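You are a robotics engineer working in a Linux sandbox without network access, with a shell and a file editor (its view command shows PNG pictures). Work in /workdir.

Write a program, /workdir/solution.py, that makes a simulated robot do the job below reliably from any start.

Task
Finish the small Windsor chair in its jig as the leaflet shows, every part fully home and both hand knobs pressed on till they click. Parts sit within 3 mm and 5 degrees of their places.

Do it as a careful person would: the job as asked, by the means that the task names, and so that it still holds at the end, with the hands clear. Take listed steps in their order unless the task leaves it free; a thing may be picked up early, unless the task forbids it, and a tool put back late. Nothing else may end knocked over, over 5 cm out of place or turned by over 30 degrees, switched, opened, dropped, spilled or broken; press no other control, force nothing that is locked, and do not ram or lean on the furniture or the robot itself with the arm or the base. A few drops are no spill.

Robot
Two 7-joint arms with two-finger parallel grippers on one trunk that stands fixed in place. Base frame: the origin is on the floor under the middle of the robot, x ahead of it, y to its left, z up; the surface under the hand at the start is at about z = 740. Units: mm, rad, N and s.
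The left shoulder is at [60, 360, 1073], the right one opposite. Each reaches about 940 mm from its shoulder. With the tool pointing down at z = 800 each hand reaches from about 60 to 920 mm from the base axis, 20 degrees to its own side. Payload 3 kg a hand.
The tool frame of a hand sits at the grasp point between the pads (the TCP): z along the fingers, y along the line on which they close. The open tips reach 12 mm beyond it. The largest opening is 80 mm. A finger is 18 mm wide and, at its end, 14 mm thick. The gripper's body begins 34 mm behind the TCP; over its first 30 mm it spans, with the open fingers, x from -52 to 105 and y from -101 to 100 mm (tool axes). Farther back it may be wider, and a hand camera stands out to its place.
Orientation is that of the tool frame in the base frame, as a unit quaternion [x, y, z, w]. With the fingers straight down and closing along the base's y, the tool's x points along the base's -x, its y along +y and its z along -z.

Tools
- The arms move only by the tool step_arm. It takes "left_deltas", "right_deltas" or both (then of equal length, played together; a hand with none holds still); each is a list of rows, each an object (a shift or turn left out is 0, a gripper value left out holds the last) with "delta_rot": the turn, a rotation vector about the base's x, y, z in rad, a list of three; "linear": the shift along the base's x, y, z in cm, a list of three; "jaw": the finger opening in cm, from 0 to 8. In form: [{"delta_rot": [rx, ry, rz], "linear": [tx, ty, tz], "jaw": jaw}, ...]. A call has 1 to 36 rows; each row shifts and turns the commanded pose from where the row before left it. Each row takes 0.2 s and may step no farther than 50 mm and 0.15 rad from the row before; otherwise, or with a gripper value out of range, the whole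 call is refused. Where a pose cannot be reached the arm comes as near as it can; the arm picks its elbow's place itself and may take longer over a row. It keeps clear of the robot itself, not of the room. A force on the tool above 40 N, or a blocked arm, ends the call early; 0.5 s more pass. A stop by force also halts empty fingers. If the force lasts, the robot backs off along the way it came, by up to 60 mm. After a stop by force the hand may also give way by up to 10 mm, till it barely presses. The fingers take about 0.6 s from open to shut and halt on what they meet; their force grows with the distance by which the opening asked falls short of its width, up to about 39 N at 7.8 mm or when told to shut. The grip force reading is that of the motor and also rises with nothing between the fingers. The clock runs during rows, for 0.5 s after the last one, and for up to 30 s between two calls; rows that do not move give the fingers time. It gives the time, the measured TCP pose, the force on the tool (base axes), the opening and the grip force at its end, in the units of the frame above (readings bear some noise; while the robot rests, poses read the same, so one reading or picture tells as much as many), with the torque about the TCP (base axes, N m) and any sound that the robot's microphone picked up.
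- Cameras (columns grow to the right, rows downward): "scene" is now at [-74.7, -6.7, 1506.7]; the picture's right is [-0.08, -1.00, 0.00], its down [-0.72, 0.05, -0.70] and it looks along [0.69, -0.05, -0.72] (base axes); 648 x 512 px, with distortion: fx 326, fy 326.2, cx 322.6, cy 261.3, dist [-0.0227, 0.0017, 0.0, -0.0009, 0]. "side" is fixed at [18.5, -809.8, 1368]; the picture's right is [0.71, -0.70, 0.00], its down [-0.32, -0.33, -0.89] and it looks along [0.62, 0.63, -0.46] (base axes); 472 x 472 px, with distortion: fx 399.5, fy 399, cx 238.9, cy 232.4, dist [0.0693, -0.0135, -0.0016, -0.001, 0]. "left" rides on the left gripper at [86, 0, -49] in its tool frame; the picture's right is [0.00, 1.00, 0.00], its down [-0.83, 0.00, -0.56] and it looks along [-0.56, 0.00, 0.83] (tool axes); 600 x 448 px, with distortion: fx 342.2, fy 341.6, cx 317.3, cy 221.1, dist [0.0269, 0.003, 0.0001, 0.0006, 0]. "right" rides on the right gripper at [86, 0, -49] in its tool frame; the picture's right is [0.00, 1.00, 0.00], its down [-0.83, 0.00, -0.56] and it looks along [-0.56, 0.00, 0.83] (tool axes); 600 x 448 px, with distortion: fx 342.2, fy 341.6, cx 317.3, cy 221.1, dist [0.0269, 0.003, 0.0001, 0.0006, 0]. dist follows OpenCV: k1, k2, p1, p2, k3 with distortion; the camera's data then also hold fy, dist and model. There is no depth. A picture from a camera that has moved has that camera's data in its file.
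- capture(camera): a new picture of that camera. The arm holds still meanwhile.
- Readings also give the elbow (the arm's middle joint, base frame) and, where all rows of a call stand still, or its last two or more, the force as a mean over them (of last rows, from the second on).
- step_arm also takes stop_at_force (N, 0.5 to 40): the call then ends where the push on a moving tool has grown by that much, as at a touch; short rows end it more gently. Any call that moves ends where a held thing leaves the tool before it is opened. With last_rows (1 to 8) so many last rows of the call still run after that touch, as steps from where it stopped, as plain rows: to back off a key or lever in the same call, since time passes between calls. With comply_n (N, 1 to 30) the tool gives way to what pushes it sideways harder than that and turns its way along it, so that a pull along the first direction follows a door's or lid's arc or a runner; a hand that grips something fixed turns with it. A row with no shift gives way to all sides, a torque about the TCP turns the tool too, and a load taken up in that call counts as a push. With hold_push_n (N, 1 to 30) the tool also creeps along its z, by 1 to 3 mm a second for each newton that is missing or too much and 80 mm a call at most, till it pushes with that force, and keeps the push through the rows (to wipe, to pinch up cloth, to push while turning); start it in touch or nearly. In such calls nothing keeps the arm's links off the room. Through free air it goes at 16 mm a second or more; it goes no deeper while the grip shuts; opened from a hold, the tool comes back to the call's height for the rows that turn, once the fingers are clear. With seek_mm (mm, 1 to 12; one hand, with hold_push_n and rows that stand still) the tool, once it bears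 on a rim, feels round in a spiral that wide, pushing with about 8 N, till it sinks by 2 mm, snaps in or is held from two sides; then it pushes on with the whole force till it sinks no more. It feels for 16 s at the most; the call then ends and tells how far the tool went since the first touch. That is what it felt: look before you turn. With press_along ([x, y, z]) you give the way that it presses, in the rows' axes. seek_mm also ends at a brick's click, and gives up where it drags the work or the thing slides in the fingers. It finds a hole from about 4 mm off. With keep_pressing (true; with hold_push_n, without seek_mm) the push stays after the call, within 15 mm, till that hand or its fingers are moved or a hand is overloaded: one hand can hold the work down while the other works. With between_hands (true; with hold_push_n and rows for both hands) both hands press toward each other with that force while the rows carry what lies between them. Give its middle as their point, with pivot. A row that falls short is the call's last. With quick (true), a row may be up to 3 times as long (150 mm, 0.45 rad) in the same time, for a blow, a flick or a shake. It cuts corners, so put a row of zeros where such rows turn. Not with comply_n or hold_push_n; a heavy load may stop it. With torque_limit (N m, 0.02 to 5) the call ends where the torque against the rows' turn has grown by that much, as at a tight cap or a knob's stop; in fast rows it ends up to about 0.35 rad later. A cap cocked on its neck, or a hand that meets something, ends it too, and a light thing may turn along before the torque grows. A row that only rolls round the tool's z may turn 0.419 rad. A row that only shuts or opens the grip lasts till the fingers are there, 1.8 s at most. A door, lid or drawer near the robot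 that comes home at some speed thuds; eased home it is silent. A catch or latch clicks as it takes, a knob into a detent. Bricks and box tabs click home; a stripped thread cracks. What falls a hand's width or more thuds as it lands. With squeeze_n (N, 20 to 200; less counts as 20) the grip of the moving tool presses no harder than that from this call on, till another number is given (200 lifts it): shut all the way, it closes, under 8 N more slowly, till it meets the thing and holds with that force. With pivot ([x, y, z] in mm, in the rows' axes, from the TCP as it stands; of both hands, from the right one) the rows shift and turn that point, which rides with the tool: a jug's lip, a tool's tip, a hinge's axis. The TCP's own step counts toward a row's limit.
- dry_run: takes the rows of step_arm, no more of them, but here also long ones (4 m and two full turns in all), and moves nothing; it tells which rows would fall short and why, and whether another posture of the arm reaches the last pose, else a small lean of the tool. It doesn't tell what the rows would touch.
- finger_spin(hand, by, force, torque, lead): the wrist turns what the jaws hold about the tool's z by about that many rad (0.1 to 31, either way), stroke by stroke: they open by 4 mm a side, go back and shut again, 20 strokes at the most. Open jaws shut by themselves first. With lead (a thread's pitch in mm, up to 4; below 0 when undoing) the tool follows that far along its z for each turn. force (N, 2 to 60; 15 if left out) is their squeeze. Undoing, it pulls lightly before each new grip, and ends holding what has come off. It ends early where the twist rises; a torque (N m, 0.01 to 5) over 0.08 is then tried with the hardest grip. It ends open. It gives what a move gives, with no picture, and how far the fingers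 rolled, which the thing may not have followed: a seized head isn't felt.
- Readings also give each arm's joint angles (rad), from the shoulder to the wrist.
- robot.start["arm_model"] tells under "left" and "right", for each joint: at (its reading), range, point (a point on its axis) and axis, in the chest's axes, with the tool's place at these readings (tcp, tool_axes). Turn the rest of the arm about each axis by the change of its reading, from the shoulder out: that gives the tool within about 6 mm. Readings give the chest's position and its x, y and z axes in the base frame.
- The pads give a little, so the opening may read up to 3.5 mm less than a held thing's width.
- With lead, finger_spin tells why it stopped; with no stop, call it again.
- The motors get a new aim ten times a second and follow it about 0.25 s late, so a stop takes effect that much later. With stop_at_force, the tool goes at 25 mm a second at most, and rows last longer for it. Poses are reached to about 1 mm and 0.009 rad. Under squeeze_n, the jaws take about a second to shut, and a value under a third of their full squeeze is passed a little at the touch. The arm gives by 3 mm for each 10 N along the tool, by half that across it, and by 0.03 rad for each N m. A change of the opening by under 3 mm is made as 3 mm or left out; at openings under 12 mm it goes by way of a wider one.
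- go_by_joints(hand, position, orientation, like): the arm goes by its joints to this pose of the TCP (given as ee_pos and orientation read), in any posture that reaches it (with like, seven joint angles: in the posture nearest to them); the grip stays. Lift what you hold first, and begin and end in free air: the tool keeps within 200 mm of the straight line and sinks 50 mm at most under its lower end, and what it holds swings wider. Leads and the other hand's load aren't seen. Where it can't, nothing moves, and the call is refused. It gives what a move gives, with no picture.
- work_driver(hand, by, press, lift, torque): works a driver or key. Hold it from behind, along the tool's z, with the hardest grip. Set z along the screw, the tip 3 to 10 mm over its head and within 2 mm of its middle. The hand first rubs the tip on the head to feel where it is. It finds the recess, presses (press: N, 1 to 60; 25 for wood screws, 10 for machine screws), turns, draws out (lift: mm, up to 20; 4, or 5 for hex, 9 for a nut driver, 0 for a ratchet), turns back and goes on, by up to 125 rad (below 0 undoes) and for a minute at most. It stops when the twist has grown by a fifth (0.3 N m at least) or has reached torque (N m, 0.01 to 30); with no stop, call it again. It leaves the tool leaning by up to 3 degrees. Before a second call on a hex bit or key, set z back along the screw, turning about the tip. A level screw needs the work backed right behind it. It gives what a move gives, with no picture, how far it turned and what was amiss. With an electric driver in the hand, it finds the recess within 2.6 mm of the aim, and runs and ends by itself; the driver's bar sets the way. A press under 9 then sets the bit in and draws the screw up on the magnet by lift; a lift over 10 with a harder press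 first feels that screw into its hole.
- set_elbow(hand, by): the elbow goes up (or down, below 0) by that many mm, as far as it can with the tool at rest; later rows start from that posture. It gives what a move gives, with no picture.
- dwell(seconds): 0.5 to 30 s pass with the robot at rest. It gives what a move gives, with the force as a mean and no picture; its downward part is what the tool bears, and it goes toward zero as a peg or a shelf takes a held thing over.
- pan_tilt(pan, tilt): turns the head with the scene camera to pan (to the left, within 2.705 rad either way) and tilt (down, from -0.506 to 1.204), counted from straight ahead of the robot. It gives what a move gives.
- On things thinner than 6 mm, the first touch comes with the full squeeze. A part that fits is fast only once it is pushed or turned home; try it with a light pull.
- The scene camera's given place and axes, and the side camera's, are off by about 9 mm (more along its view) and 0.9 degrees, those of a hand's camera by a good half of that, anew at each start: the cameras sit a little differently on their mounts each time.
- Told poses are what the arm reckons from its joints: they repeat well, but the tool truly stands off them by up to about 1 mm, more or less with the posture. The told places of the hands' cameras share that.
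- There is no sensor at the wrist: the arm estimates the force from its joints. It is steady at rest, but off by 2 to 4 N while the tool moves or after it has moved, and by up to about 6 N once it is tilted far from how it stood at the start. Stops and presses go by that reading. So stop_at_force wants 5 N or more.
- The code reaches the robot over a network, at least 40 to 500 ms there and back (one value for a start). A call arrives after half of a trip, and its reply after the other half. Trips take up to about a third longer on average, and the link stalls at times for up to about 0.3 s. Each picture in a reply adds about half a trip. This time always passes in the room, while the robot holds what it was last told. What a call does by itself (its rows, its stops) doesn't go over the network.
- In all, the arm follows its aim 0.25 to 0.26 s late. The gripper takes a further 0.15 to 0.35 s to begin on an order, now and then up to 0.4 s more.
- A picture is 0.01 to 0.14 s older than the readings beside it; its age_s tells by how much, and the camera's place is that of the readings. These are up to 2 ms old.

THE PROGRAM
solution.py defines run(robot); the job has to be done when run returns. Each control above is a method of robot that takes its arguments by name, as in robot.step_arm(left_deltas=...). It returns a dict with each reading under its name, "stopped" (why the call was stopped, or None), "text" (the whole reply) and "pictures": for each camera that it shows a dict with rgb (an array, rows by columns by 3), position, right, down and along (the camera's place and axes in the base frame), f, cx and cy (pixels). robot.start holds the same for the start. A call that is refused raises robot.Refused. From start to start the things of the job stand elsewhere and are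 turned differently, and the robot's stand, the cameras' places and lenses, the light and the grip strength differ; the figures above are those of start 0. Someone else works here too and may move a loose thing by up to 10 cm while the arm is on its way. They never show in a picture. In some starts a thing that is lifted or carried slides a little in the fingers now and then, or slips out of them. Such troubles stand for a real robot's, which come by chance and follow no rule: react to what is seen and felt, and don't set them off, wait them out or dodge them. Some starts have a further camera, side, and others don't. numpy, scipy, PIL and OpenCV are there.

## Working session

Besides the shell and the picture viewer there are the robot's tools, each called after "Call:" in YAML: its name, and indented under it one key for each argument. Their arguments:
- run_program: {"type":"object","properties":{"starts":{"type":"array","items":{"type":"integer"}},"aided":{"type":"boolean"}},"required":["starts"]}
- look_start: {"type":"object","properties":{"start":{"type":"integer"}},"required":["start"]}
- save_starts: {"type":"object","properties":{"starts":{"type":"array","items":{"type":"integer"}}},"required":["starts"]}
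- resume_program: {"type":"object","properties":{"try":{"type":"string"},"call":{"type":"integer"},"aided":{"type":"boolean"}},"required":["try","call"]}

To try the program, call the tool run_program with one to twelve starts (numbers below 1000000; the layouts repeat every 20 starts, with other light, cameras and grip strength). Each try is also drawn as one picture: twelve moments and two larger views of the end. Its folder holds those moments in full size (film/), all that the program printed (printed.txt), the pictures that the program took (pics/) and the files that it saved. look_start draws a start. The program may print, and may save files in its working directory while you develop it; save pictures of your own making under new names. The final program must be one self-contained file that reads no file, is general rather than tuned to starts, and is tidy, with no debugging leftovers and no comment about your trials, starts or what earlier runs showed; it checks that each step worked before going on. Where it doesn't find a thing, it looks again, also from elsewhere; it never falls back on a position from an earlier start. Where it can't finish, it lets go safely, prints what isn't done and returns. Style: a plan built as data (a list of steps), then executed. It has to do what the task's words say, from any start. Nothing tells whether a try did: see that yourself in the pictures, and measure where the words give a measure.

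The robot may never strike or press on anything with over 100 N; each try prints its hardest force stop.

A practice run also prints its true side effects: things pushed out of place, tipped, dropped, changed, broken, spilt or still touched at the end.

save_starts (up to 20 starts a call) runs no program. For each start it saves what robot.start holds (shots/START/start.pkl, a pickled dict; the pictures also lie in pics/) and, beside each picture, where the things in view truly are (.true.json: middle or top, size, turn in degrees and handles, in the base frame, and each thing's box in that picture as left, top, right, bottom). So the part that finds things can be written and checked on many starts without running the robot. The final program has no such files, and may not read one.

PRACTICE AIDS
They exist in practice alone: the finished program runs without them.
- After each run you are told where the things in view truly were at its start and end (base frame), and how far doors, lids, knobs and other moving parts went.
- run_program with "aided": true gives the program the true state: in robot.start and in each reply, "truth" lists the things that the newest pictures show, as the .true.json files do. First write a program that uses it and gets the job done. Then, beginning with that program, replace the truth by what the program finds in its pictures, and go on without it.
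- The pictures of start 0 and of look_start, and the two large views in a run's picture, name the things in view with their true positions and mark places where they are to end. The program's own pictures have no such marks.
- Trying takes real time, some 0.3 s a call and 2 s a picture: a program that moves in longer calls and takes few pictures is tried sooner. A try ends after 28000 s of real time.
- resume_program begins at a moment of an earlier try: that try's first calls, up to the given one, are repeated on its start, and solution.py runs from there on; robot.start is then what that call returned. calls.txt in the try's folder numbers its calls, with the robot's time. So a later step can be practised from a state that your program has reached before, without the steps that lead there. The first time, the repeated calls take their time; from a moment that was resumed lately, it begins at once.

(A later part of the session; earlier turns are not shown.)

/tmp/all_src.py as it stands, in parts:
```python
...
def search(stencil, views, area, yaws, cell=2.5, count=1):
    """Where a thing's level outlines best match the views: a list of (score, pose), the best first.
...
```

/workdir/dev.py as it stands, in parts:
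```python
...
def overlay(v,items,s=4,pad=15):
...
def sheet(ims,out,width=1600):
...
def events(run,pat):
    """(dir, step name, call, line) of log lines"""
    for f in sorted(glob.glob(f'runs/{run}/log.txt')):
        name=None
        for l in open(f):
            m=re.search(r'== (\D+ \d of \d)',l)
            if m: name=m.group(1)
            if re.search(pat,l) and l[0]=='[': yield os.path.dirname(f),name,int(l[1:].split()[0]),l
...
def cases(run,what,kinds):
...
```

Call:
run_program:
  starts: [120,121,122,123,124,125,126,127,130,131,138,139]

```text
start 120: the program ran to its end; ended at 1177 s after 983 calls; force stops 0; side effects: wc comb on the floor; picture: runs/022_start120/film.png
truly, at the start (base frame, mm): long spindle middle [726.0, 285.0, 835.0], turned -64.0 degrees; long spindle middle [746.0, 244.0, 835.0], turned -64.0 degrees; long spindle middle [766.0, 204.0, 835.0], turned -64.0 degrees; long spindle middle [787.0, 164.0, 835.0], turned -64.0 degrees; long spindle middle [807.0, 123.0, 835.0], turned -64.0 degrees; short spindle middle [687.0, 240.0, 789.0], turned -64.0 degrees; short spindle middle [707.0, 200.0, 789.0], turned -64.0 degrees; short spindle middle [727.0, 159.0, 789.0], turned -64.0 degrees; short spindle middle [747.0, 119.0, 789.0], turned -64.0 degrees; arm post middle [648.0, 195.0, 793.0], turned -64.0 degrees; arm post middle [688.0, 115.0, 793.0], turned -64.0 degrees; bent arm rail middle [688.0, -339.0, 753.0], turned -11.0 degrees; curved crest rail middle [453.0, -155.0, 755.0], turned -80.0 degrees; walnut leg wedge middle [521.0, 166.0, 759.0], turned -122.0 degrees; walnut leg wedge middle [500.0, 132.0, 759.0], turned -122.0 degrees; walnut leg wedge middle [479.0, 98.0, 759.0],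 turned -122.0 degrees
truly, at the end (base frame, mm): long spindle middle [695.0, -156.0, 946.0], turned -84.0 degrees; long spindle middle [716.0, -100.0, 946.0], turned -127.0 degrees; long spindle middle [711.0, -70.0, 946.0], turned -105.0 degrees; long spindle middle [695.0, -43.0, 946.0], turned -90.0 degrees; long spindle middle [710.0, -130.0, 946.0], turned 175.0 degrees; short spindle middle [668.0, -178.0, 900.0], turned 10.0 degrees; short spindle middle [668.0, -21.0, 900.0], turned -2.0 degrees; short spindle middle [634.0, -188.0, 900.0], turned -16.0 degrees; short spindle middle [634.0, -12.0, 900.0], turned -82.0 degrees; arm post middle [592.0, -11.0, 905.0], turned -82.0 degrees; arm post middle [592.0, -188.0, 905.0], turned -67.0 degrees; bent arm rail middle [649.0, -100.0, 937.0], turned -90.0 degrees; curved crest rail middle [690.0, -66.0, 27.0], turned 1.0 degrees; walnut leg wedge middle [654.0, -64.0, 877.0], turned -90.0 degrees; walnut leg wedge middle [654.0, -136.0, 877.0], turned -90.0 degrees; walnut leg wedge middle [570.0, -152.0, 878.0], turned -90.0 degrees
crest rail 1 of 1: the crest rail can't be made out in the fingers
crest rail 1 of 1: the crest rail isn't where it was
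crest rail 1 of 1: the crest rail isn't to be seen anywhere
crest rail 1 of 1: the crest rail isn't to be seen anywhere
crest rail 1 of 1: the crest rail isn't to be seen anywhere
crest rail 1 of 1: the crest rail isn't to be seen anywhere
TROUBLE crest rail 1 of 1 the crest rail isn't to be seen anywhere

start 121: the program ran to its end; ended at 1194 s after 753 calls; force stops 0; side effects: none; picture: runs/022_start121/film.png
truly, at the start (base frame, mm): long spindle middle [665.0, 350.0, 835.0], turned -89.0 degrees; long spindle middle [666.0, 305.0, 835.0], turned -89.0 degrees; long spindle middle [666.0, 260.0, 835.0], turned -89.0 degrees; long spindle middle [667.0, 215.0, 835.0], turned -89.0 degrees; long spindle middle [667.0, 170.0, 835.0], turned -89.0 degrees; short spindle middle [610.0, 327.0, 789.0], turned -89.0 degrees; short spindle middle [611.0, 282.0, 789.0], turned -89.0 degrees; short spindle middle [612.0, 237.0, 789.0], turned -89.0 degrees; short spindle middle [612.0, 192.0, 789.0], turned -89.0 degrees; arm post middle [556.0, 304.0, 793.0], turned -89.0 degrees; arm post middle [557.0, 214.0, 793.0], turned -89.0 degrees; bent arm rail middle [585.0, -377.0, 752.0], turned 79.0 degrees; curved crest rail middle [390.0, -434.0, 755.0], turned 19.0 degrees; walnut leg wedge middle [419.0, 330.0, 759.0], turned -118.0 degrees; walnut leg wedge middle [401.0, 295.0, 759.0], turned -118.0 degrees; walnut leg wedge middle [382.0, 260.0, 759.0], turned -118.0 degrees
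truly, at the end (base frame, mm): long spindle middle [595.0, 7.0, 946.0], turned -119.0 degrees; long spindle middle [611.0, -20.0, 946.0], turned -156.0 degrees; long spindle middle [616.0, -50.0, 946.0], turned -178.0 degrees; long spindle middle [611.0, -80.0, 946.0], turned 158.0 degrees; long spindle middle [595.0, -107.0, 946.0], turned -76.0 degrees; short spindle middle [568.0, -128.0, 900.0], turned 30.0 degrees; short spindle middle [568.0, 28.0, 900.0], turned -5.0 degrees; short spindle middle [534.0, 38.0, 900.0], turned -120.0 degrees; short spindle middle [534.0, -138.0, 900.0], turned -175.0 degrees; arm post middle [492.0, 38.0, 904.0], turned -121.0 degrees; arm post middle [492.0, -138.0, 905.0], turned -94.0 degrees; bent arm rail middle [549.0, -50.0, 937.0], turned -90.0 degrees; curved crest rail middle [598.0, -50.0, 1035.0], turned -90.0 degrees; walnut leg wedge middle [470.0, 2.0, 878.0], turned -90.0 degrees; walnut leg wedge middle [470.0, -102.0, 878.0], turned 90.0 degrees; walnut leg wedge middle [554.0, -14.0, 877.0], turned 90.0 degrees
crest rail 1 of 1: there is no clear way for the right hand
DONE

start 122: the program ran to its end; ended at 976 s after 694 calls; force stops 0; side effects: none; picture: runs/022_start122/film.png
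truly, at the start (base frame, mm): long spindle middle [618.0, 315.0, 835.0], turned -78.0 degrees; long spindle middle [627.0, 271.0, 835.0], turned -78.0 degrees; long spindle middle [636.0, 227.0, 835.0], turned -78.0 degrees; long spindle middle [645.0, 183.0, 835.0], turned -78.0 degrees; long spindle middle [654.0, 139.0, 835.0], turned -78.0 degrees; short spindle middle [569.0, 282.0, 789.0], turned -78.0 degrees; short spindle middle [578.0, 238.0, 789.0], turned -78.0 degrees; short spindle middle [587.0, 194.0, 789.0], turned -78.0 degrees; short spindle middle [596.0, 150.0, 789.0], turned -78.0 degrees; arm post middle [519.0, 249.0, 793.0], turned -78.0 degrees; arm post middle [538.0, 161.0, 793.0], turned -78.0 degrees; bent arm rail middle [645.0, -367.0, 758.0], turned -88.0 degrees; curved crest rail middle [462.0, -278.0, 755.0], turned 37.0 degrees; walnut leg wedge middle [424.0, 174.0, 759.0], turned -103.0 degrees; walnut leg wedge middle [416.0, 135.0, 759.0], turned -103.0 degrees; walnut leg wedge middle [407.0, 96.0, 759.0], turned -103.0 degrees
truly, at the end (base frame, mm): long spindle middle [646.0, -107.0, 946.0], turned -96.0 degrees; long spindle middle [661.0, -80.0, 946.0], turned -132.0 degrees; long spindle middle [667.0, -50.0, 946.0], turned -120.0 degrees; long spindle middle [661.0, -20.0, 946.0], turned -95.0 degrees; long spindle middle [646.0, 6.0, 946.0], turned -86.0 degrees; short spindle middle [619.0, -129.0, 900.0], turned 35.0 degrees; short spindle middle [618.0, 28.0, 900.0], turned -5.0 degrees; short spindle middle [585.0, -138.0, 900.0], turned -16.0 degrees; arm post middle [542.0, 38.0, 904.0], turned -96.0 degrees; arm post middle [543.0, -138.0, 904.0], turned -69.0 degrees; bent arm rail middle [600.0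, -50.0, 937.0], turned -90.0 degrees; curved crest rail middle [649.0, -50.0, 1035.0], turned -90.0 degrees; walnut leg wedge middle [520.0, 2.0, 878.0], turned -90.0 degrees; walnut leg wedge middle [521.0, -102.0, 878.0], turned -90.0 degrees; walnut leg wedge middle [604.0, -14.0, 878.0], turned -90.0 degrees; walnut leg wedge middle [604.0, -86.0, 877.0], turned -90.0 degrees
DONE

start 123: the program ran to its end; ended at 1017 s after 721 calls; force stops 0; side effects: none; picture: runs/022_start123/film.png
truly, at the start (base frame, mm): long spindle middle [631.0, 404.0, 835.0], turned -104.0 degrees; long spindle middle [621.0, 360.0, 835.0], turned -104.0 degrees; long spindle middle [610.0, 316.0, 835.0], turned -104.0 degrees; long spindle middle [600.0, 272.0, 835.0], turned -104.0 degrees; long spindle middle [589.0, 229.0, 835.0], turned -104.0 degrees; short spindle middle [573.0, 395.0, 789.0], turned -104.0 degrees; short spindle middle [562.0, 351.0, 789.0], turned -104.0 degrees; short spindle middle [551.0, 307.0, 789.0], turned -104.0 degrees; short spindle middle [541.0, 263.0, 789.0], turned -104.0 degrees; arm post middle [514.0, 386.0, 793.0], turned -104.0 degrees; arm post middle [493.0, 298.0, 793.0], turned -104.0 degrees; bent arm rail middle [580.0, -308.0, 749.0], turned 1.0 degrees; curved crest rail middle [388.0, -166.0, 755.0], turned -97.0 degrees; walnut leg wedge middle [355.0, 427.0, 759.0], turned -76.0 degrees; walnut leg wedge middle [365.0, 388.0, 759.0], turned -76.0 degrees; walnut leg wedge middle [374.0, 350.0, 759.0], turned -76.0 degrees
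truly, at the end (base frame, mm): long spindle middle [596.0, 106.0, 946.0], turned -137.0 degrees; long spindle middle [612.0, 80.0, 946.0], turned -161.0 degrees; long spindle middle [617.0, 50.0, 946.0], turned 176.0 degrees; long spindle middle [611.0, 20.0, 946.0], turned 159.0 degrees; long spindle middle [596.0, -7.0, 946.0], turned -152.0 degrees; short spindle middle [568.0, -28.0, 900.0], turned 35.0 degrees; short spindle middle [569.0, 129.0, 900.0], turned -4.0 degrees; short spindle middle [535.0, 138.0, 900.0], turned -121.0 degrees; short spindle middle [534.0, -37.0, 900.0], turned -42.0 degrees; arm post middle [492.0, 138.0, 904.0], turned -138.0 degrees; arm post middle [492.0, -38.0, 904.0], turned -159.0 degrees; bent arm rail middle [550.0, 50.0, 937.0], turned -90.0 degrees; curved crest rail middle [599.0, 49.0, 1035.0], turned -91.0 degrees; walnut leg wedge middle [470.0, 102.0, 878.0], turned -90.0 degrees; walnut leg wedge middle [470.0, -2.0, 878.0], turned -90.0 degrees; walnut leg wedge middle [554.0, 86.0, 877.0], turned -90.0 degrees
wedge 1 of 4: there is no clear way for the right hand
DONE

start 124: the program ran to its end; ended at 972 s after 785 calls; force stops 0; side effects: none; picture: runs/022_start124/film.png
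truly, at the start (base frame, mm): long spindle middle [750.0, 253.0, 835.0], turned -88.0 degrees; long spindle middle [751.0, 208.0, 835.0], turned -88.0 degrees; long spindle middle [752.0, 163.0, 835.0], turned -88.0 degrees; long spindle middle [754.0, 118.0, 835.0], turned -88.0 degrees; long spindle middle [755.0, 73.0, 835.0], turned -88.0 degrees; short spindle middle [695.0, 229.0, 789.0], turned -88.0 degrees; short spindle middle [697.0, 184.0, 789.0], turned -88.0 degrees; short spindle middle [698.0, 139.0, 789.0], turned -88.0 degrees; short spindle middle [700.0, 94.0, 789.0], turned -88.0 degrees; arm post middle [641.0, 205.0, 793.0], turned -88.0 degrees; arm post middle [644.0, 115.0, 793.0], turned -88.0 degrees; bent arm rail middle [750.0, -403.0, 749.0], turned 92.0 degrees; curved crest rail middle [522.0, -421.0, 755.0], turned 30.0 degrees; walnut leg wedge middle [539.0, 115.0, 759.0], turned -102.0 degrees; walnut leg wedge middle [531.0, 76.0, 759.0], turned -102.0 degrees; walnut leg wedge middle [523.0, 37.0, 759.0], turned -102.0 degrees
truly, at the end (base frame, mm): long spindle middle [767.0, -150.0, 946.0], turned -141.0 degrees; long spindle middle [746.0, -94.0, 946.0], turned -111.0 degrees; long spindle middle [761.0, -120.0, 946.0], turned -149.0 degrees; long spindle middle [761.0, -180.0, 946.0], turned 154.0 degrees; long spindle middle [746.0, -207.0, 946.0], turned -115.0 degrees; short spindle middle [719.0, -72.0, 900.0], turned -41.0 degrees; short spindle middle [685.0, -62.0, 900.0], turned -120.0 degrees; short spindle middle [684.0, -238.0, 900.0], turned -138.0 degrees; short spindle middle [718.0, -229.0, 900.0], turned -124.0 degrees; arm post middle [643.0, -62.0, 904.0], turned -117.0 degrees; arm post middle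 [642.0, -238.0, 904.0], turned -121.0 degrees; bent arm rail middle [700.0, -150.0, 937.0], turned -90.0 degrees; curved crest rail middle [749.0, -150.0, 1035.0], turned -90.0 degrees; walnut leg wedge middle [620.0, -98.0, 878.0], turned -91.0 degrees; walnut leg wedge middle [704.0, -114.0, 877.0], turned -90.0 degrees; walnut leg wedge middle [620.0, -202.0, 878.0], turned -90.0 degrees
long spindle 3 of 5: the long spindle isn't where it was
long spindle 3 of 5: the long spindle isn't where it was
DONE

start 125: the program ran to its end; ended at 843 s after 713 calls; force stops 0; side effects: none; picture: runs/022_start125/film.png
truly, at the start (base frame, mm): long spindle middle [638.0, 184.0, 835.0], turned -112.0 degrees; long spindle middle [621.0, 142.0, 835.0], turned -112.0 degrees; long spindle middle [605.0, 101.0, 835.0], turned -112.0 degrees; long spindle middle [588.0, 59.0, 835.0], turned -112.0 degrees; long spindle middle [571.0, 17.0, 835.0], turned -112.0 degrees; short spindle middle [579.0, 184.0, 789.0], turned -112.0 degrees; short spindle middle [562.0, 142.0, 789.0], turned -112.0 degrees; short spindle middle [545.0, 100.0, 789.0], turned -112.0 degrees; short spindle middle [528.0, 58.0, 789.0], turned -112.0 degrees; arm post middle [519.0, 183.0, 793.0], turned -112.0 degrees; arm post middle [486.0, 100.0, 793.0], turned -112.0 degrees; bent arm rail middle [547.0, -473.0, 754.0], turned -90.0 degrees; curved crest rail middle [386.0, -453.0, 755.0], turned -114.0 degrees; walnut leg wedge middle [336.0, 229.0, 759.0], turned -80.0 degrees; walnut leg wedge middle [343.0, 190.0, 759.0], turned -80.0 degrees; walnut leg wedge middle [350.0, 150.0, 759.0], turned -80.0 degrees
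truly, at the end (base frame, mm): long spindle middle [546.0, -94.0, 946.0], turned -133.0 degrees; long spindle middle [561.0, -120.0, 946.0], turned -164.0 degrees; long spindle middle [566.0, -150.0, 946.0], turned 180.0 degrees; long spindle middle [561.0, -180.0, 946.0], turned 161.0 degrees; long spindle middle [546.0, -207.0, 946.0], turned -169.0 degrees; short spindle middle [518.0, -229.0, 900.0], turned 30.0 degrees; short spindle middle [518.0, -72.0, 900.0], turned -10.0 degrees; short spindle middle [484.0, -63.0, 900.0], turned -117.0 degrees; short spindle middle [484.0, -238.0, 900.0], turned -37.0 degrees; arm post middle [442.0, -63.0, 905.0], turned -129.0 degrees; arm post middle [442.0, -239.0, 904.0], turned -102.0 degrees; bent arm rail middle [499.0, -150.0, 937.0], turned -90.0 degrees; curved crest rail middle [549.0, -150.0, 1035.0], turned -90.0 degrees; walnut leg wedge middle [420.0, -99.0, 878.0], turned -90.0 degrees; walnut leg wedge middle [420.0, -203.0, 878.0], turned -90.0 degrees; walnut leg wedge middle [504.0, -115.0, 878.0], turned -90.0 degrees
DONE

start 126: the program ran to its end; ended at 711 s after 579 calls; force stops 0; side effects: none; picture: runs/022_start126/film.png
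truly, at the start (base frame, mm): long spindle middle [807.0, 186.0, 835.0], turned -115.0 degrees; long spindle middle [789.0, 145.0, 835.0], turned -115.0 degrees; long spindle middle [770.0, 104.0, 835.0], turned -115.0 degrees; long spindle middle [751.0, 63.0, 835.0], turned -115.0 degrees; long spindle middle [732.0, 23.0, 835.0], turned -115.0 degrees; short spindle middle [748.0, 189.0, 789.0], turned -115.0 degrees; short spindle middle [729.0, 148.0, 789.0], turned -115.0 degrees; short spindle middle [710.0, 107.0, 789.0], turned -115.0 degrees; short spindle middle [692.0, 66.0, 789.0], turned -115.0 degrees; arm post middle [689.0, 191.0, 793.0], turned -115.0 degrees; arm post middle [651.0, 110.0, 793.0], turned -115.0 degrees; bent arm rail middle [764.0, -442.0, 751.0], turned 7.0 degrees; curved crest rail middle [551.0, -445.0, 755.0], turned -79.0 degrees; walnut leg wedge middle [532.0, 200.0, 759.0], turned -100.0 degrees; walnut leg wedge middle [526.0, 160.0, 759.0], turned -100.0 degrees; walnut leg wedge middle [519.0, 121.0, 759.0], turned -100.0 degrees
truly, at the end (base frame, mm): long spindle middle [745.0, -93.0, 946.0], turned -128.0 degrees; long spindle middle [761.0, -120.0, 946.0], turned -166.0 degrees; long spindle middle [766.0, -150.0, 946.0], turned 153.0 degrees; long spindle middle [761.0, -180.0, 946.0], turned 135.0 degrees; long spindle middle [746.0, -206.0, 946.0], turned -133.0 degrees; short spindle middle [718.0, -72.0, 900.0], turned -44.0 degrees; short spindle middle [684.0, -62.0, 900.0], turned -123.0 degrees; short spindle middle [684.0, -238.0, 900.0], turned -138.0 degrees; short spindle middle [718.0, -228.0, 900.0], turned -125.0 degrees; arm post middle [642.0, -62.0, 904.0], turned -143.0 degrees;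 arm post middle [642.0, -238.0, 904.0], turned -140.0 degrees; bent arm rail middle [764.0, -442.0, 751.0], turned 7.0 degrees; curved crest rail middle [551.0, -445.0, 755.0], turned -79.0 degrees; walnut leg wedge middle [620.0, -99.0, 878.0], turned -90.0 degrees; walnut leg wedge middle [620.0, -202.0, 878.0], turned -90.0 degrees; walnut leg wedge middle [704.0, -114.0, 878.0], turned -90.0 degrees
arm rail 1 of 1: neither hand can take the part to its place
arm rail 1 of 1: neither hand can take the part to its place
arm rail 1 of 1: neither hand can take the part to its place
arm rail 1 of 1: neither hand can take the part to its place
arm rail 1 of 1: neither hand can take the part to its place
arm rail 1 of 1: neither hand can take the part to its place
TROUBLE arm rail 1 of 1 neither hand can take the part to its place

start 127: the program ran to its end; ended at 798 s after 688 calls; force stops 0; side effects: none; picture: runs/022_start127/film.png
truly, at the start (base frame, mm): long spindle middle [715.0, 430.0, 835.0], turned -66.0 degrees; long spindle middle [734.0, 389.0, 835.0], turned -66.0 degrees; long spindle middle [752.0, 348.0, 835.0], turned -66.0 degrees; long spindle middle [771.0, 307.0, 835.0], turned -66.0 degrees; long spindle middle [789.0, 266.0, 835.0], turned -66.0 degrees; short spindle middle [675.0, 387.0, 789.0], turned -66.0 degrees; short spindle middle [693.0, 346.0, 789.0], turned -66.0 degrees; short spindle middle [712.0, 305.0, 789.0], turned -66.0 degrees; short spindle middle [730.0, 264.0, 789.0], turned -66.0 degrees; arm post middle [634.0, 343.0, 793.0], turned -66.0 degrees; arm post middle [671.0, 261.0, 793.0], turned -66.0 degrees; bent arm rail middle [604.0, -256.0, 758.0], turned -83.0 degrees;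 curved crest rail middle [441.0, -39.0, 755.0], turned 127.0 degrees; walnut leg wedge middle [499.0, 359.0, 759.0], turned -109.0 degrees; walnut leg wedge middle [486.0, 322.0, 759.0], turned -109.0 degrees; walnut leg wedge middle [473.0, 284.0, 759.0], turned -109.0 degrees
truly, at the end (base frame, mm): long spindle middle [695.0, -6.0, 946.0], turned -85.0 degrees; long spindle middle [710.0, 20.0, 946.0], turned -139.0 degrees; long spindle middle [716.0, 50.0, 946.0], turned -116.0 degrees; long spindle middle [710.0, 80.0, 946.0], turned -98.0 degrees; long spindle middle [695.0, 107.0, 946.0], turned -78.0 degrees; short spindle middle [667.0, -28.0, 900.0], turned 36.0 degrees; short spindle middle [667.0, 129.0, 900.0], turned -1.0 degrees; short spindle middle [633.0, 138.0, 900.0], turned -111.0 degrees; short spindle middle [633.0, -37.0, 900.0], turned -42.0 degrees; arm post middle [591.0, -38.0, 904.0], turned -100.0 degrees; arm post middle [591.0, 139.0, 904.0], turned -116.0 degrees; bent arm rail middle [648.0, 50.0, 937.0], turned -90.0 degrees; curved crest rail middle [698.0, 50.0, 1035.0], turned -90.0 degrees; walnut leg wedge middle [653.0, 14.0, 877.0], turned -90.0 degrees; walnut leg wedge middle [653.0, 86.0, 877.0], turned -90.0 degrees; walnut leg wedge middle [569.0, -2.0, 878.0], turned -90.0 degrees
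DONE

start 130: the program ran to its end; ended at 874 s after 688 calls; force stops 0; side effects: none; picture: runs/022_start130/film.png
truly, at the start (base frame, mm): long spindle middle [685.0, 253.0, 835.0], turned -99.0 degrees; long spindle middle [678.0, 209.0, 835.0], turned -99.0 degrees; long spindle middle [671.0, 164.0, 835.0], turned -99.0 degrees; long spindle middle [665.0, 120.0, 835.0], turned -99.0 degrees; long spindle middle [658.0, 75.0, 835.0], turned -99.0 degrees; short spindle middle [627.0, 239.0, 789.0], turned -99.0 degrees; short spindle middle [620.0, 195.0, 789.0], turned -99.0 degrees; short spindle middle [614.0, 150.0, 789.0], turned -99.0 degrees; short spindle middle [607.0, 106.0, 789.0], turned -99.0 degrees; arm post middle [569.0, 225.0, 793.0], turned -99.0 degrees; arm post middle [556.0, 136.0, 793.0], turned -99.0 degrees; bent arm rail middle [605.0, -422.0, 752.0], turned -171.0 degrees; curved crest rail middle [441.0, -397.0, 755.0], turned -92.0 degrees; walnut leg wedge middle [426.0, 281.0, 759.0], turned -127.0 degrees; walnut leg wedge middle [401.0, 249.0, 759.0], turned -127.0 degrees; walnut leg wedge middle [377.0, 218.0, 759.0], turned -127.0 degrees
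truly, at the end (base frame, mm): long spindle middle [595.0, -42.0, 946.0], turned -121.0 degrees; long spindle middle [610.0, -69.0, 946.0], turned -152.0 degrees; long spindle middle [615.0, -99.0, 946.0], turned 180.0 degrees; long spindle middle [610.0, -129.0, 946.0], turned 152.0 degrees; long spindle middle [595.0, -155.0, 946.0], turned -154.0 degrees; short spindle middle [567.0, -177.0, 900.0], turned 26.0 degrees; short spindle middle [567.0, -21.0, 900.0], turned -7.0 degrees; short spindle middle [533.0, -11.0, 900.0], turned -113.0 degrees; short spindle middle [533.0, -187.0, 900.0], turned -38.0 degrees; arm post middle [491.0, -11.0, 905.0], turned -123.0 degrees; arm post middle [491.0, -187.0, 904.0], turned -101.0 degrees; bent arm rail middle [548.0, -99.0, 937.0], turned -90.0 degrees; curved crest rail middle [510.0, -322.0, 767.0], turned -151.0 degrees; walnut leg wedge middle [469.0, -47.0, 878.0], turned 90.0 degrees; walnut leg wedge middle [469.0, -151.0, 878.0], turned 90.0 degrees; walnut leg wedge middle [553.0, -63.0, 877.0], turned 90.0 degrees
crest rail 1 of 1: the crest rail slipped out of the fingers
TROUBLE crest rail 1 of 1 the crest rail slipped out of the fingers

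start 131: the program ran to its end; ended at 917 s after 680 calls; force stops 0; side effects: none; picture: runs/022_start131/film.png
truly, at the start (base frame, mm): long spindle middle [735.0, 253.0, 835.0], turned -92.0 degrees; long spindle middle [734.0, 208.0, 835.0], turned -92.0 degrees; long spindle middle [732.0, 163.0, 835.0], turned -92.0 degrees; long spindle middle [731.0, 118.0, 835.0], turned -92.0 degrees; long spindle middle [730.0, 73.0, 835.0], turned -92.0 degrees; short spindle middle [679.0, 232.0, 789.0], turned -92.0 degrees; short spindle middle [678.0, 187.0, 789.0], turned -92.0 degrees; short spindle middle [677.0, 142.0, 789.0], turned -92.0 degrees; short spindle middle [676.0, 97.0, 789.0], turned -92.0 degrees; arm post middle [624.0, 211.0, 793.0], turned -92.0 degrees; arm post middle [621.0, 122.0, 793.0], turned -92.0 degrees; bent arm rail middle [694.0, -383.0, 749.0], turned 60.0 degrees; curved crest rail middle [464.0, -330.0, 755.0], turned -93.0 degrees; walnut leg wedge middle [498.0, 271.0, 759.0], turned -88.0 degrees; walnut leg wedge middle [499.0, 231.0, 759.0], turned -88.0 degrees; walnut leg wedge middle [500.0, 191.0, 759.0], turned -88.0 degrees
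truly, at the end (base frame, mm): long spindle middle [710.0, -70.0, 946.0], turned -115.0 degrees; long spindle middle [695.0, -43.0, 946.0], turned -109.0 degrees; long spindle middle [715.0, -100.0, 946.0], turned 180.0 degrees; long spindle middle [710.0, -130.0, 946.0], turned 163.0 degrees; long spindle middle [695.0, -157.0, 946.0], turned -148.0 degrees; short spindle middle [667.0, -178.0, 900.0], turned 7.0 degrees; short spindle middle [667.0, -22.0, 900.0], turned -5.0 degrees; short spindle middle [633.0, -188.0, 900.0], turned -19.0 degrees; short spindle middle [634.0, -12.0, 900.0], turned -17.0 degrees; arm post middle [591.0, -12.0, 904.0], turned -118.0 degrees; arm post middle [592.0, -188.0, 905.0], turned -92.0 degrees; bent arm rail middle [648.0, -100.0, 937.0], turned -90.0 degrees; curved crest rail middle [698.0, -100.0, 1035.0], turned -90.0 degrees; walnut leg wedge middle [569.0, -48.0, 878.0], turned -90.0 degrees; walnut leg wedge middle [569.0, -152.0, 878.0], turned -90.0 degrees; walnut leg wedge middle [653.0, -64.0, 877.0], turned -90.0 degrees
DONE

start 138: the program ran to its end; ended at 867 s after 704 calls; force stops 0; side effects: none; picture: runs/022_start138/film.png
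truly, at the start (base frame, mm): long spindle middle [606.0, 326.0, 835.0], turned -114.0 degrees; long spindle middle [588.0, 285.0, 835.0], turned -114.0 degrees; long spindle middle [570.0, 244.0, 835.0], turned -114.0 degrees; long spindle middle [551.0, 203.0, 835.0], turned -114.0 degrees; long spindle middle [533.0, 162.0, 835.0], turned -114.0 degrees; short spindle middle [547.0, 328.0, 789.0], turned -114.0 degrees; short spindle middle [529.0, 287.0, 789.0], turned -114.0 degrees; short spindle middle [510.0, 246.0, 789.0], turned -114.0 degrees; short spindle middle [492.0, 205.0, 789.0], turned -114.0 degrees; arm post middle [488.0, 330.0, 793.0], turned -114.0 degrees; arm post middle [451.0, 248.0, 793.0], turned -114.0 degrees; bent arm rail middle [557.0, -279.0, 758.0], turned -95.0 degrees; curved crest rail middle [348.0, -169.0, 755.0], turned -92.0 degrees; walnut leg wedge middle [359.0, 298.0, 759.0], turned -99.0 degrees; walnut leg wedge middle [353.0, 259.0, 759.0], turned -99.0 degrees; walnut leg wedge middle [346.0, 219.0, 759.0], turned -99.0 degrees
truly, at the end (base frame, mm): long spindle middle [597.0, 57.0, 946.0], turned -147.0 degrees; long spindle middle [612.0, 30.0, 946.0], turned -159.0 degrees; long spindle middle [617.0, 0.0, 946.0], turned 177.0 degrees; long spindle middle [612.0, -30.0, 946.0], turned 153.0 degrees; long spindle middle [597.0, -56.0, 946.0], turned -159.0 degrees; short spindle middle [569.0, -78.0, 900.0], turned 35.0 degrees; short spindle middle [569.0, 79.0, 900.0], turned 0.0 degrees; short spindle middle [535.0, 88.0, 900.0], turned -120.0 degrees; short spindle middle [536.0, -88.0, 900.0], turned -168.0 degrees; arm post middle [493.0, -88.0, 905.0], turned -161.0 degrees; arm post middle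 [493.0, 88.0, 904.0], turned -119.0 degrees; bent arm rail middle [550.0, 0.0, 937.0], turned -90.0 degrees; curved crest rail middle [599.0, 0.0, 1035.0], turned -90.0 degrees; walnut leg wedge middle [471.0, 52.0, 878.0], turned -90.0 degrees; walnut leg wedge middle [471.0, -52.0, 878.0], turned -90.0 degrees; walnut leg wedge middle [555.0, 36.0, 877.0], turned -90.0 degrees
DONE

start 139: the program ran to its end; ended at 855 s after 705 calls; force stops 0; side effects: none; picture: runs/022_start139/film.png
truly, at the start (base frame, mm): long spindle middle [640.0, 261.0, 835.0], turned -101.0 degrees; long spindle middle [631.0, 217.0, 835.0], turned -101.0 degrees; long spindle middle [623.0, 173.0, 835.0], turned -101.0 degrees; long spindle middle [614.0, 129.0, 835.0], turned -101.0 degrees; long spindle middle [605.0, 85.0, 835.0], turned -101.0 degrees; short spindle middle [582.0, 250.0, 789.0], turned -101.0 degrees; short spindle middle [573.0, 206.0, 789.0], turned -101.0 degrees; short spindle middle [564.0, 162.0, 789.0], turned -101.0 degrees; short spindle middle [556.0, 117.0, 789.0], turned -101.0 degrees; arm post middle [524.0, 238.0, 793.0], turned -101.0 degrees; arm post middle [506.0, 150.0, 793.0], turned -101.0 degrees; bent arm rail middle [533.0, -424.0, 758.0], turned -75.0 degrees; curved crest rail middle [360.0, -305.0, 755.0], turned -93.0 degrees; walnut leg wedge middle [388.0, 260.0, 759.0], turned -96.0 degrees; walnut leg wedge middle [383.0, 220.0, 759.0], turned -96.0 degrees; walnut leg wedge middle [379.0, 180.0, 759.0], turned -96.0 degrees
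truly, at the end (base frame, mm): long spindle middle [596.0, -44.0, 946.0], turned -130.0 degrees; long spindle middle [611.0, -70.0, 946.0], turned -163.0 degrees; long spindle middle [616.0, -100.0, 946.0], turned 180.0 degrees; long spindle middle [611.0, -131.0, 946.0], turned 156.0 degrees; long spindle middle [596.0, -157.0, 946.0], turned -161.0 degrees; short spindle middle [568.0, -179.0, 900.0], turned 26.0 degrees; short spindle middle [534.0, -188.0, 900.0], turned -40.0 degrees; arm post middle [492.0, -12.0, 904.0], turned -126.0 degrees; arm post middle [492.0, -189.0, 904.0], turned -98.0 degrees; bent arm rail middle [549.0, -100.0, 937.0], turned -90.0 degrees; curved crest rail middle [598.0, -100.0, 1035.0], turned -90.0 degrees; walnut leg wedge middle [470.0, -49.0, 878.0], turned -90.0 degrees; walnut leg wedge middle [470.0, -152.0, 878.0], turned -89.0 degrees; walnut leg wedge middle [554.0, -64.0, 877.0], turned -90.0 degrees; walnut leg wedge middle [554.0, -136.0, 877.0], turned -90.0 degrees; walnut hand knob middle [492.0, -189.0, 952.0], turned -27.0 degrees
DONE
```

```bash
cd /workdir; for s in 120 130; do echo $s; awk '/STATE 18/,/seek.*XXX/' runs/022_start$s/log.txt | grep -v -E "anchor|elbow" | head -22 | cut -c1-230; done; python3 stats.py 022 | tail -14
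```

```text
120
[663 820s cpu69] STATE 18
[669 827s cpu70] inspect crest rail 0.97 [-243.5  -70.1 -135. ] yaw 9.8 lean [0. 0.] [-0.28  0.38 -0.  ] ['p666', 'p669']
[669 827s cpu70] == crest rail 1 of 1 right cost 2.85 tilt 15 [ 87.19 -51.73  18.  ] az 64 54
[678 834s cpu71] before grip 0.96 [0.09 1.27 0.03] p678
[682 838s cpu71] before grip 0.98 [0.39 0.86 0.25] p682
[683 840s cpu71] gripped right [-149.16 -106.66 -116.69] F [ 0.1 -0.6  1. ] T [-0.07  0.2   0.06] open 19.10
[684 841s cpu71] lifted right [-149.84 -106.87  -77.69] F [-0.7  0.3 -3.7] T [-0.01 -0.1  -0.25] open 19.10
[689 848s cpu73] in hand 0.35 [  1.2   2.3 179.4] yaw 0.2 lean [-0.6 -1.1] moved [ 2.5   2.35 -6.57  1.06 -0.43 -0.12] [0.36, 0.38, 0.31]
[695 854s cpu74] in hand 0.35 [ -1.4  -1.6 193.8] yaw 0.1 lean [-0.6 -2.6] moved [-1.37 -1.01  7.93  2.48 -0.64  0.48] [0.36, 0.33, 0.35]
[695 854s cpu74] RETRY crest rail 1 of 1 the crest rail can't be made out in the fingers
[704 871s cpu75]   ! right step_arm [-151.14 -108.67  -65.49] F [-0.8 -0.  -2.3] open 29.00 ['heard: thud']
[710 877s cpu76] inspect crest rail 0.00 [-243.9  -69.9 -135. ] yaw 9.8 lean [0. 0.] [0. 0. 0.] ['p707', 'p710']
[710 877s cpu76] RETRY crest rail 1 of 1 the crest rail isn't where it was
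[719 887s cpu76] seek [(0.28, [-172, 3, -135], -5), (0.27, [-162, 33, -135], -1), (0.26, [-137, 43, -135], 149)]
[751 921s cpu78] seek [(0.39, [28, -162, -135], 76), (0.38, [17, 39, -135], -60), (0.36, [20, 135, -135], -65)]
[782 956s cpu81] seek [(0.39, [12, 39, -135], -39), (0.34, [13, -647, -135], -21), (0.33, [26, -160, -135], 74)]
[782 956s cpu81] RETRY crest rail 1 of 1 the crest rail isn't to be seen anywhere
[788 964s cpu81] seek [(0.27, [-161, 37, -135], -3), (0.27, [-138, 41, -135], 149), (0.25, [-172, 5, -135], -6)]
[818 995s cpu83] seek [(0.39, [28, -161, -135], 77), (0.36, [12, 35, -135], -42), (0.34, [20, 134, -135], -65)]
[846 1027s cpu86] seek [(0.4, [12, 40, -135], -40), (0.35, [19, -25, -135], 34), (0.35, [26, -161, -135], 74)]
[846 1027s cpu86] RETRY crest rail 1 of 1 the crest rail isn't to be seen anywhere
[852 1035s cpu86] seek [(0.27, [-138, 41, -135], 150), (0.25, [-173, 5, -135], -6), (0.25, [-162, 32, -135], -1)]
130
[663 838s cpu76] STATE 18
[668 850s cpu77]   unwound right [-0.14  0.56  0.    2.36 -0.24  1.31 -0.01] [-0.27 -0.5   0.04  2.36  0.02  1.28 -0.24]
[674 856s cpu77] inspect crest rail 0.85 [-157.1 -293.8 -135. ] yaw -1.9 lean [ 0. -0.] [ 0.28  0.36 -0.  ] ['p671', 'p674']
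[674 856s cpu77] == crest rail 1 of 1 right cost 1.48 tilt 15 [104.   0.  18.] az 88 90
[680 863s cpu77] before grip 0.99 [ 0.36  1.34 -0.31] p680
[684 866s cpu77] before grip 0.98 [-0.47  1.33 -0.52] p684
[685 867s cpu77] gripped right [ -53.02 -297.4  -117.59] F [ 0.1 -0.   1.2] T [-0.04  0.02  0.09] open 18.80
[686 869s cpu77] lifted right [ -52.92 -297.62  -76.99] F [ 0.6 -1.6 -2.9] T [ 0.29 -0.02 -0.02] open 18.80
[688 874s cpu79]   ! right step_arm [  -3.78 -154.51  198.97] F [ 0.3 -2.6 -0. ] open 0.00 ['heard: thud', 'stopped in row 13 (right hand): the held thing left the tool; the commanded pose is now the measured one']
[688 874s cpu79] RETRY crest rail 1 of 1 the crest rail slipped out of the fingers
[688 874s cpu79] TROUBLE Traceback (most recent call last):
  File "solution.py", line 1633, in run
    shop.do(step); save_state(shop,k+1)
    ~~~~~~~^^^^^^
  File "solution.py", line 1565, in do
    self.put(grasp)
    ~~~~~~~~^^^^^^^
  File "solution.py", line 1485, in put
    self.travel(hand, hover * hand.load.pose.inverse())
    ~~~~~~~~~~~^^^^^^^^^^^^^^^^^^^^^^^^^^^^^^^^^^^^^^^^
  File "solution.py", line 1072, in travel
    hand.follow(way, jaw)
wedge 49 share [0.8  0.88 0.98 1.   1.  ] low [-1.41 -0.82  0.07 10.95 12.27] push [-1.87 -1.35 -0.29  0.45 11.79] 
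   set [0.84 0.9  0.95 0.98 0.99] offz [-1.13 -0.42  0.    0.28  0.49] offxy [0.1  0.18 0.48 0.96 1.58]
long spindle 62 share [0.65 0.74 0.86 0.96 0.98] low [-1.06 -0.42  0.11  1.41 18.03] push [-6.98 -0.61 -0.04  1.18 17.92] 
   set [0.66 0.72 0.86 0.94 0.97] offz [-2.32 -1.2  -0.62 -0.1   0.97] offxy [0.08 0.31 0.61 0.97 1.27]
short spindle 48 share [0.55 0.73 0.86 0.95 1.  ] low [-1.71 -0.54  0.49 17.36 19.58] push [-1.81 -0.63  0.17  2.86 19.58] 
   set [0.58 0.71 0.84 0.9  0.94] offz [-0.86 -0.1   0.42  1.21  1.67] offxy [0.03 0.21 0.56 1.01 1.52]
arm post 24 share [0.76 0.79 0.88 0.92 0.95] low [-1.36 -0.62  1.06 16.52 16.89] push [-1.62 -1.02 -0.31  3.11 16.39] 
   set [0.65 0.73 0.86 0.91 0.95] offz [-1.41 -0.55 -0.14  0.24  0.63] offxy [0.2  0.25 0.42 0.69 1.02]
arm rail 11 share [0.75 0.76 0.81 0.87 0.88] low [-0.78 -0.49 -0.11  0.29  1.26] push [-1.28 -0.81 -0.43  0.19  0.71] 
   set [0.75 0.76 0.82 0.85 0.86] offz [-0.77 -0.75 -0.26  0.68  0.77] offxy [0.14 0.25 0.71 1.04 1.33]
hand knob 22 share [0.51 0.8  0.9  0.99 0.99] low [0.58 0.71 1.18 1.78 8.19] push [-3.1  -1.56 -0.61  0.16  7.9 ] 
   set [0.76 0.81 0.89 0.96 0.97] offz [-0.23  0.2   0.48  0.87  1.47] offxy [0.12 0.25 0.62 1.12 1.18]
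crest rail 12 share [0.35 0.42 0.81 0.92 0.93] low [-0.86 -0.53 -0.13  0.36  0.42] push [-1.54 -1.34 -0.9  -0.31 -0.26] 
   set [0.7  0.76 0.82 0.92 0.94] offz [-0.63 -0.54 -0.03  0.29  0.5 ] offxy [0.16 0.31 0.93 1.12 1.24]
```

```bash
cd /workdir; cat > t.py <<'E'
from dev import *
ims=[]
for n,k,tool,exp,pose,vs in cases('022_start120','hand',['CREST']):
    ims+=[overlay(v,[(k.shape,pose)],s=1.5,pad=60) for v in vs[:2]]
sheet(ims,'v/a.png',1600)
E
python3 t.py; ls runs/022_start130/film; grep -E "^68[5-8] " runs/022_start130/calls.txt
```

```text
00_0s.png
01_35s.png
02_60s.png
03_104s.png
04_155s.png
05_198s.png
06_280s.png
07_351s.png
08_495s.png
09_684s.png
10_759s.png
11_874s.png
685 867.4 s step_arm
686 869.0 s step_arm
687 870.2 s dry_run
688 873.5 s step_arm
```

View /workdir/v/a.png

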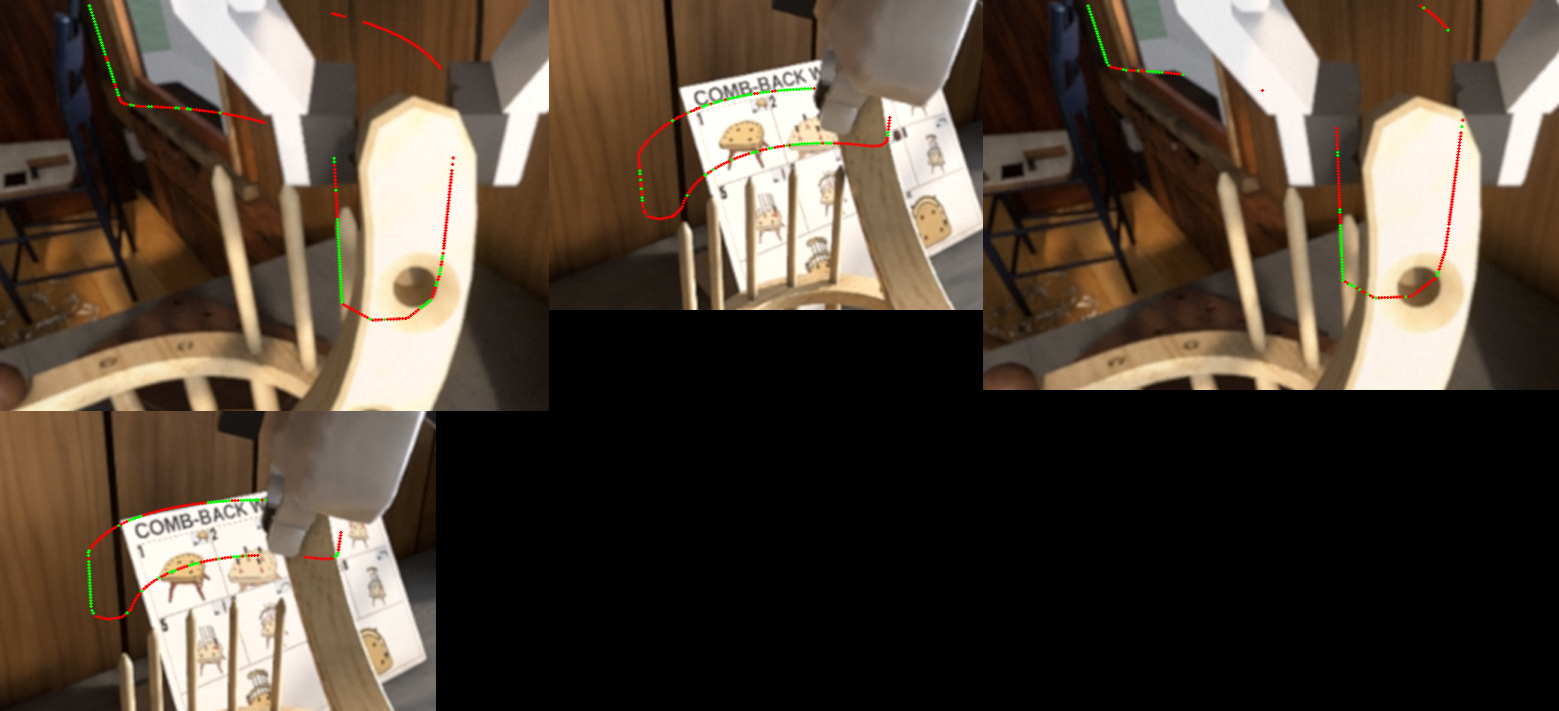

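View /workdir/runs/022_start130/film.png

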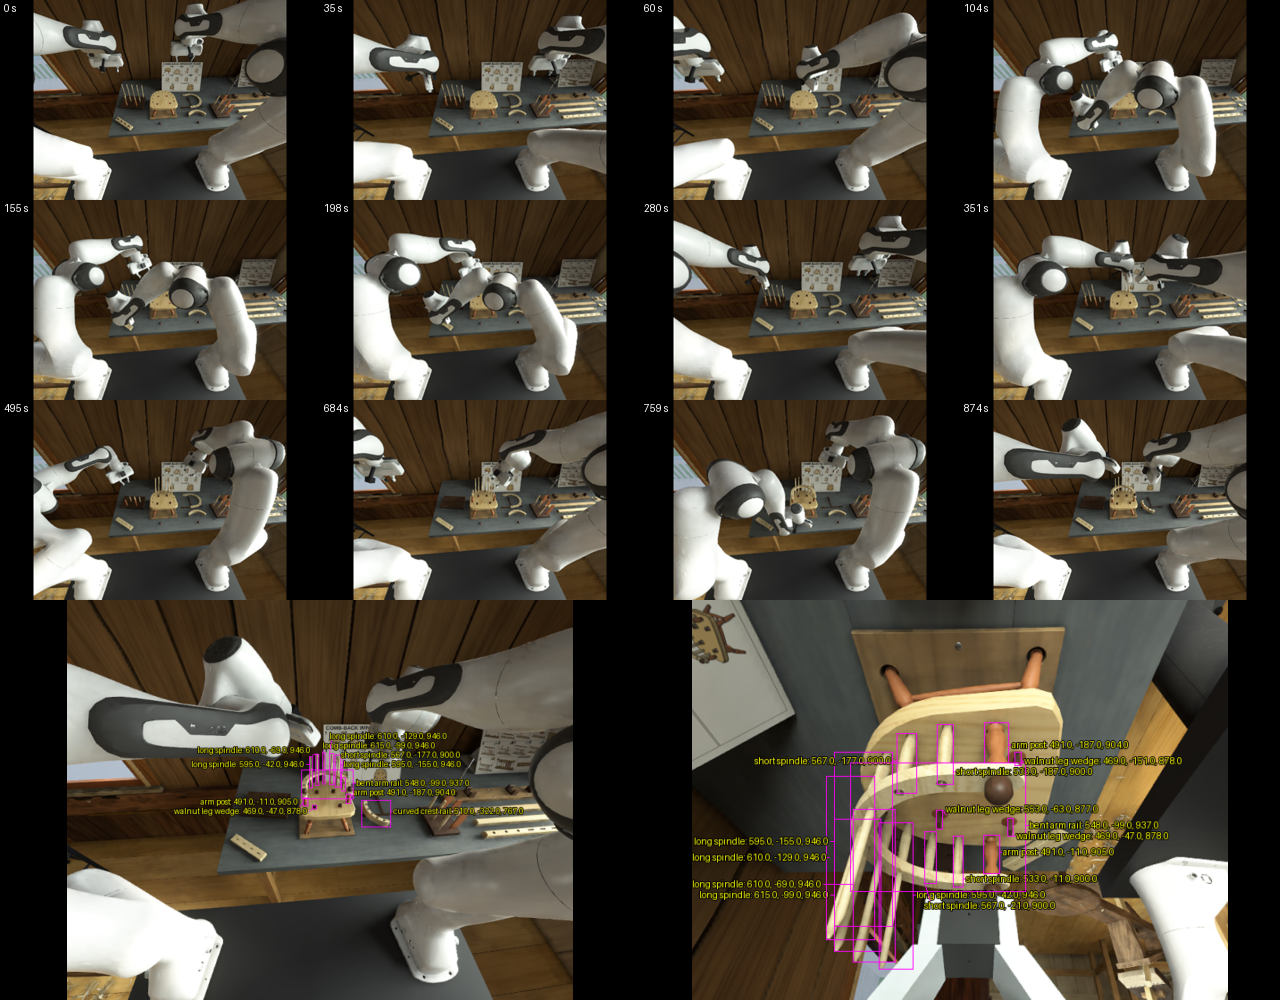

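```bash
cd /workdir; cat > t.py <<'E'
from dev import *
for run in ('017*','019*','022*'):
    first={}
    for d,name,c,l in events(run,'in hand|lifted|pushed 1[58] {}|let go'):
        if 'lifted' in l: first[d]=True; continue
        if 'in hand' in l:
            m=np.array(re.search(r'moved \[([^\]]*)\]',l).group(1).split(),float)
            if m[2]<-2.5 or np.abs(m[3:5]).max()>2.2: print(d[5:],name,c,m,l.split('hand')[1][:5],'first' if first.get(d) else '')
            first[d]=False
E
python3 t.py; grep -h "heard" runs/0{17,19,22}*/log.txt | grep -v snap | cut -c1-200
```

```text
017_start100 wedge 3 of 4 117 [ 1.5   0.29  0.38  0.78 -2.81 -0.12]  0.95 first
017_start100 long spindle 2 of 5 190 [-0.32 -0.33 -4.    0.01  0.23 -0.  ]  0.87 first
017_start101 wedge 2 of 4 92 [-0.62 -0.47  0.25 -0.15 -2.44  0.41]  0.93 first
017_start101 long spindle 2 of 5 181 [ 0.05 -1.17 -8.25 -0.22  0.13  0.  ]  0.76 first
017_start103 wedge 1 of 4 71 [ 0.18  0.62  0.13  0.32 -2.28 -0.36]  1.00 first
017_start103 wedge 4 of 4 139 [-0.84  1.94 -3.01  0.71 -0.65 -0.38]  0.49 first
017_start105 wedge 2 of 4 97 [ 1.05  0.66  0.53  0.36 -3.14 -0.33]  0.97 first
017_start105 wedge 3 of 4 123 [ 0.11  0.53  0.61 -0.   -3.28 -0.04]  0.97 first
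017_start105 wedge 4 of 4 149 [-0.32 -0.4   0.71 -0.42 -3.4   0.16]  0.87 first
017_start108 wedge 1 of 4 72 [-0.6   1.21  0.44  0.42 -2.41 -0.21]  0.99 first
017_start108 wedge 2 of 4 91 [-0.48  0.81  0.64  0.46 -2.57 -0.43]  0.88 first
017_start108 wedge 3 of 4 116 [ 0.15  1.49  0.19  1.24 -2.54 -0.38]  0.97 first
017_start108 wedge 4 of 4 139 [-0.01 -0.02  1.06 -1.23 -2.71  0.1 ]  0.97 first
017_start108 short spindle 1 of 4 262 [ 2.75  2.07 -5.35 -0.64  0.66 -0.  ]  0.56 first
017_start109 wedge 4 of 4 133 [ 1.08 -0.29  0.46 -0.7  -2.38  0.02]  0.97 first
017_start110 wedge 2 of 4 100 [-0.03 -0.57  0.81 -0.75 -2.75  0.95]  0.89 first
017_start111 wedge 3 of 4 119 [-0.    0.22  0.44  0.47 -2.91 -0.01]  1.00 first
019_start114 arm rail 1 of 1 564 [-1.72  0.42 -1.23 -0.24  4.09  0.25]  0.80 first
019_start116 arm rail 1 of 1 564 [ 0.68  0.06 -0.81 -0.15  2.66 -0.09]  0.88 first
022_start120 long spindle 5 of 5 351 [  1.13   1.22 -24.12   0.46   0.19   0.  ]  0.75 first
022_start120 arm rail 1 of 1 578 [-0.95  0.62 -0.34  0.35  2.23 -0.41]  0.78 first
022_start120 crest rail 1 of 1 689 [ 2.5   2.35 -6.57  1.06 -0.43 -0.12]  0.35 first
022_start120 crest rail 1 of 1 695 [-1.37 -1.01  7.93  2.48 -0.64  0.48]  0.35 
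022_start122 wedge 2 of 4 138 [-0.86  0.28  0.67  0.07 -2.91  0.06]  1.00 first
022_start125 wedge 2 of 4 148 [ 0.43  0.36 -2.86  0.06 -1.39  0.01]  1.00 first
022_start125 hand knob 2 of 2 653 [ 0.07 -0.13 -2.74  0.02 -0.02  0.  ]  0.65 first
022_start125 crest rail 1 of 1 687 [-0.46  0.61 -5.29  4.31  0.15 -0.47]  0.59 first
022_start125 crest rail 1 of 1 693 [ 0.55 -1.1   3.12 -3.05 -0.55  1.19]  0.82 
022_start130 long spindle 1 of 5 249 [  0.45   0.72 -16.36   0.25  -0.     0.  ]  0.78 first
022_start138 long spindle 1 of 5 236 [-0.03 -0.46 -5.72  0.1   0.17 -0.  ]  0.72 first
022_start138 arm post 1 of 2 496 [-0.39 -0.46 -2.7  -0.39 -0.08  0.  ]  0.91 first
022_start139 wedge 1 of 4 114 [-0.42 -0.22  0.74 -0.22 -2.33  0.41]  1.00 first
[282 480s cpu47]   ! left step_arm [ 50.46 -82.64  59.31] F [-0.6 -1.6  1. ] open 21.00 ['heard: thud']
[704 871s cpu75]   ! right step_arm [-151.14 -108.67  -65.49] F [-0.8 -0.  -2.3] open 29.00 ['heard: thud']
[688 874s cpu79]   ! right step_arm [  -3.78 -154.51  198.97] F [ 0.3 -2.6 -0. ] open 0.00 ['heard: thud', 'stopped in row 13 (right hand): the held thing left the tool; the commanded pose is now the 
```

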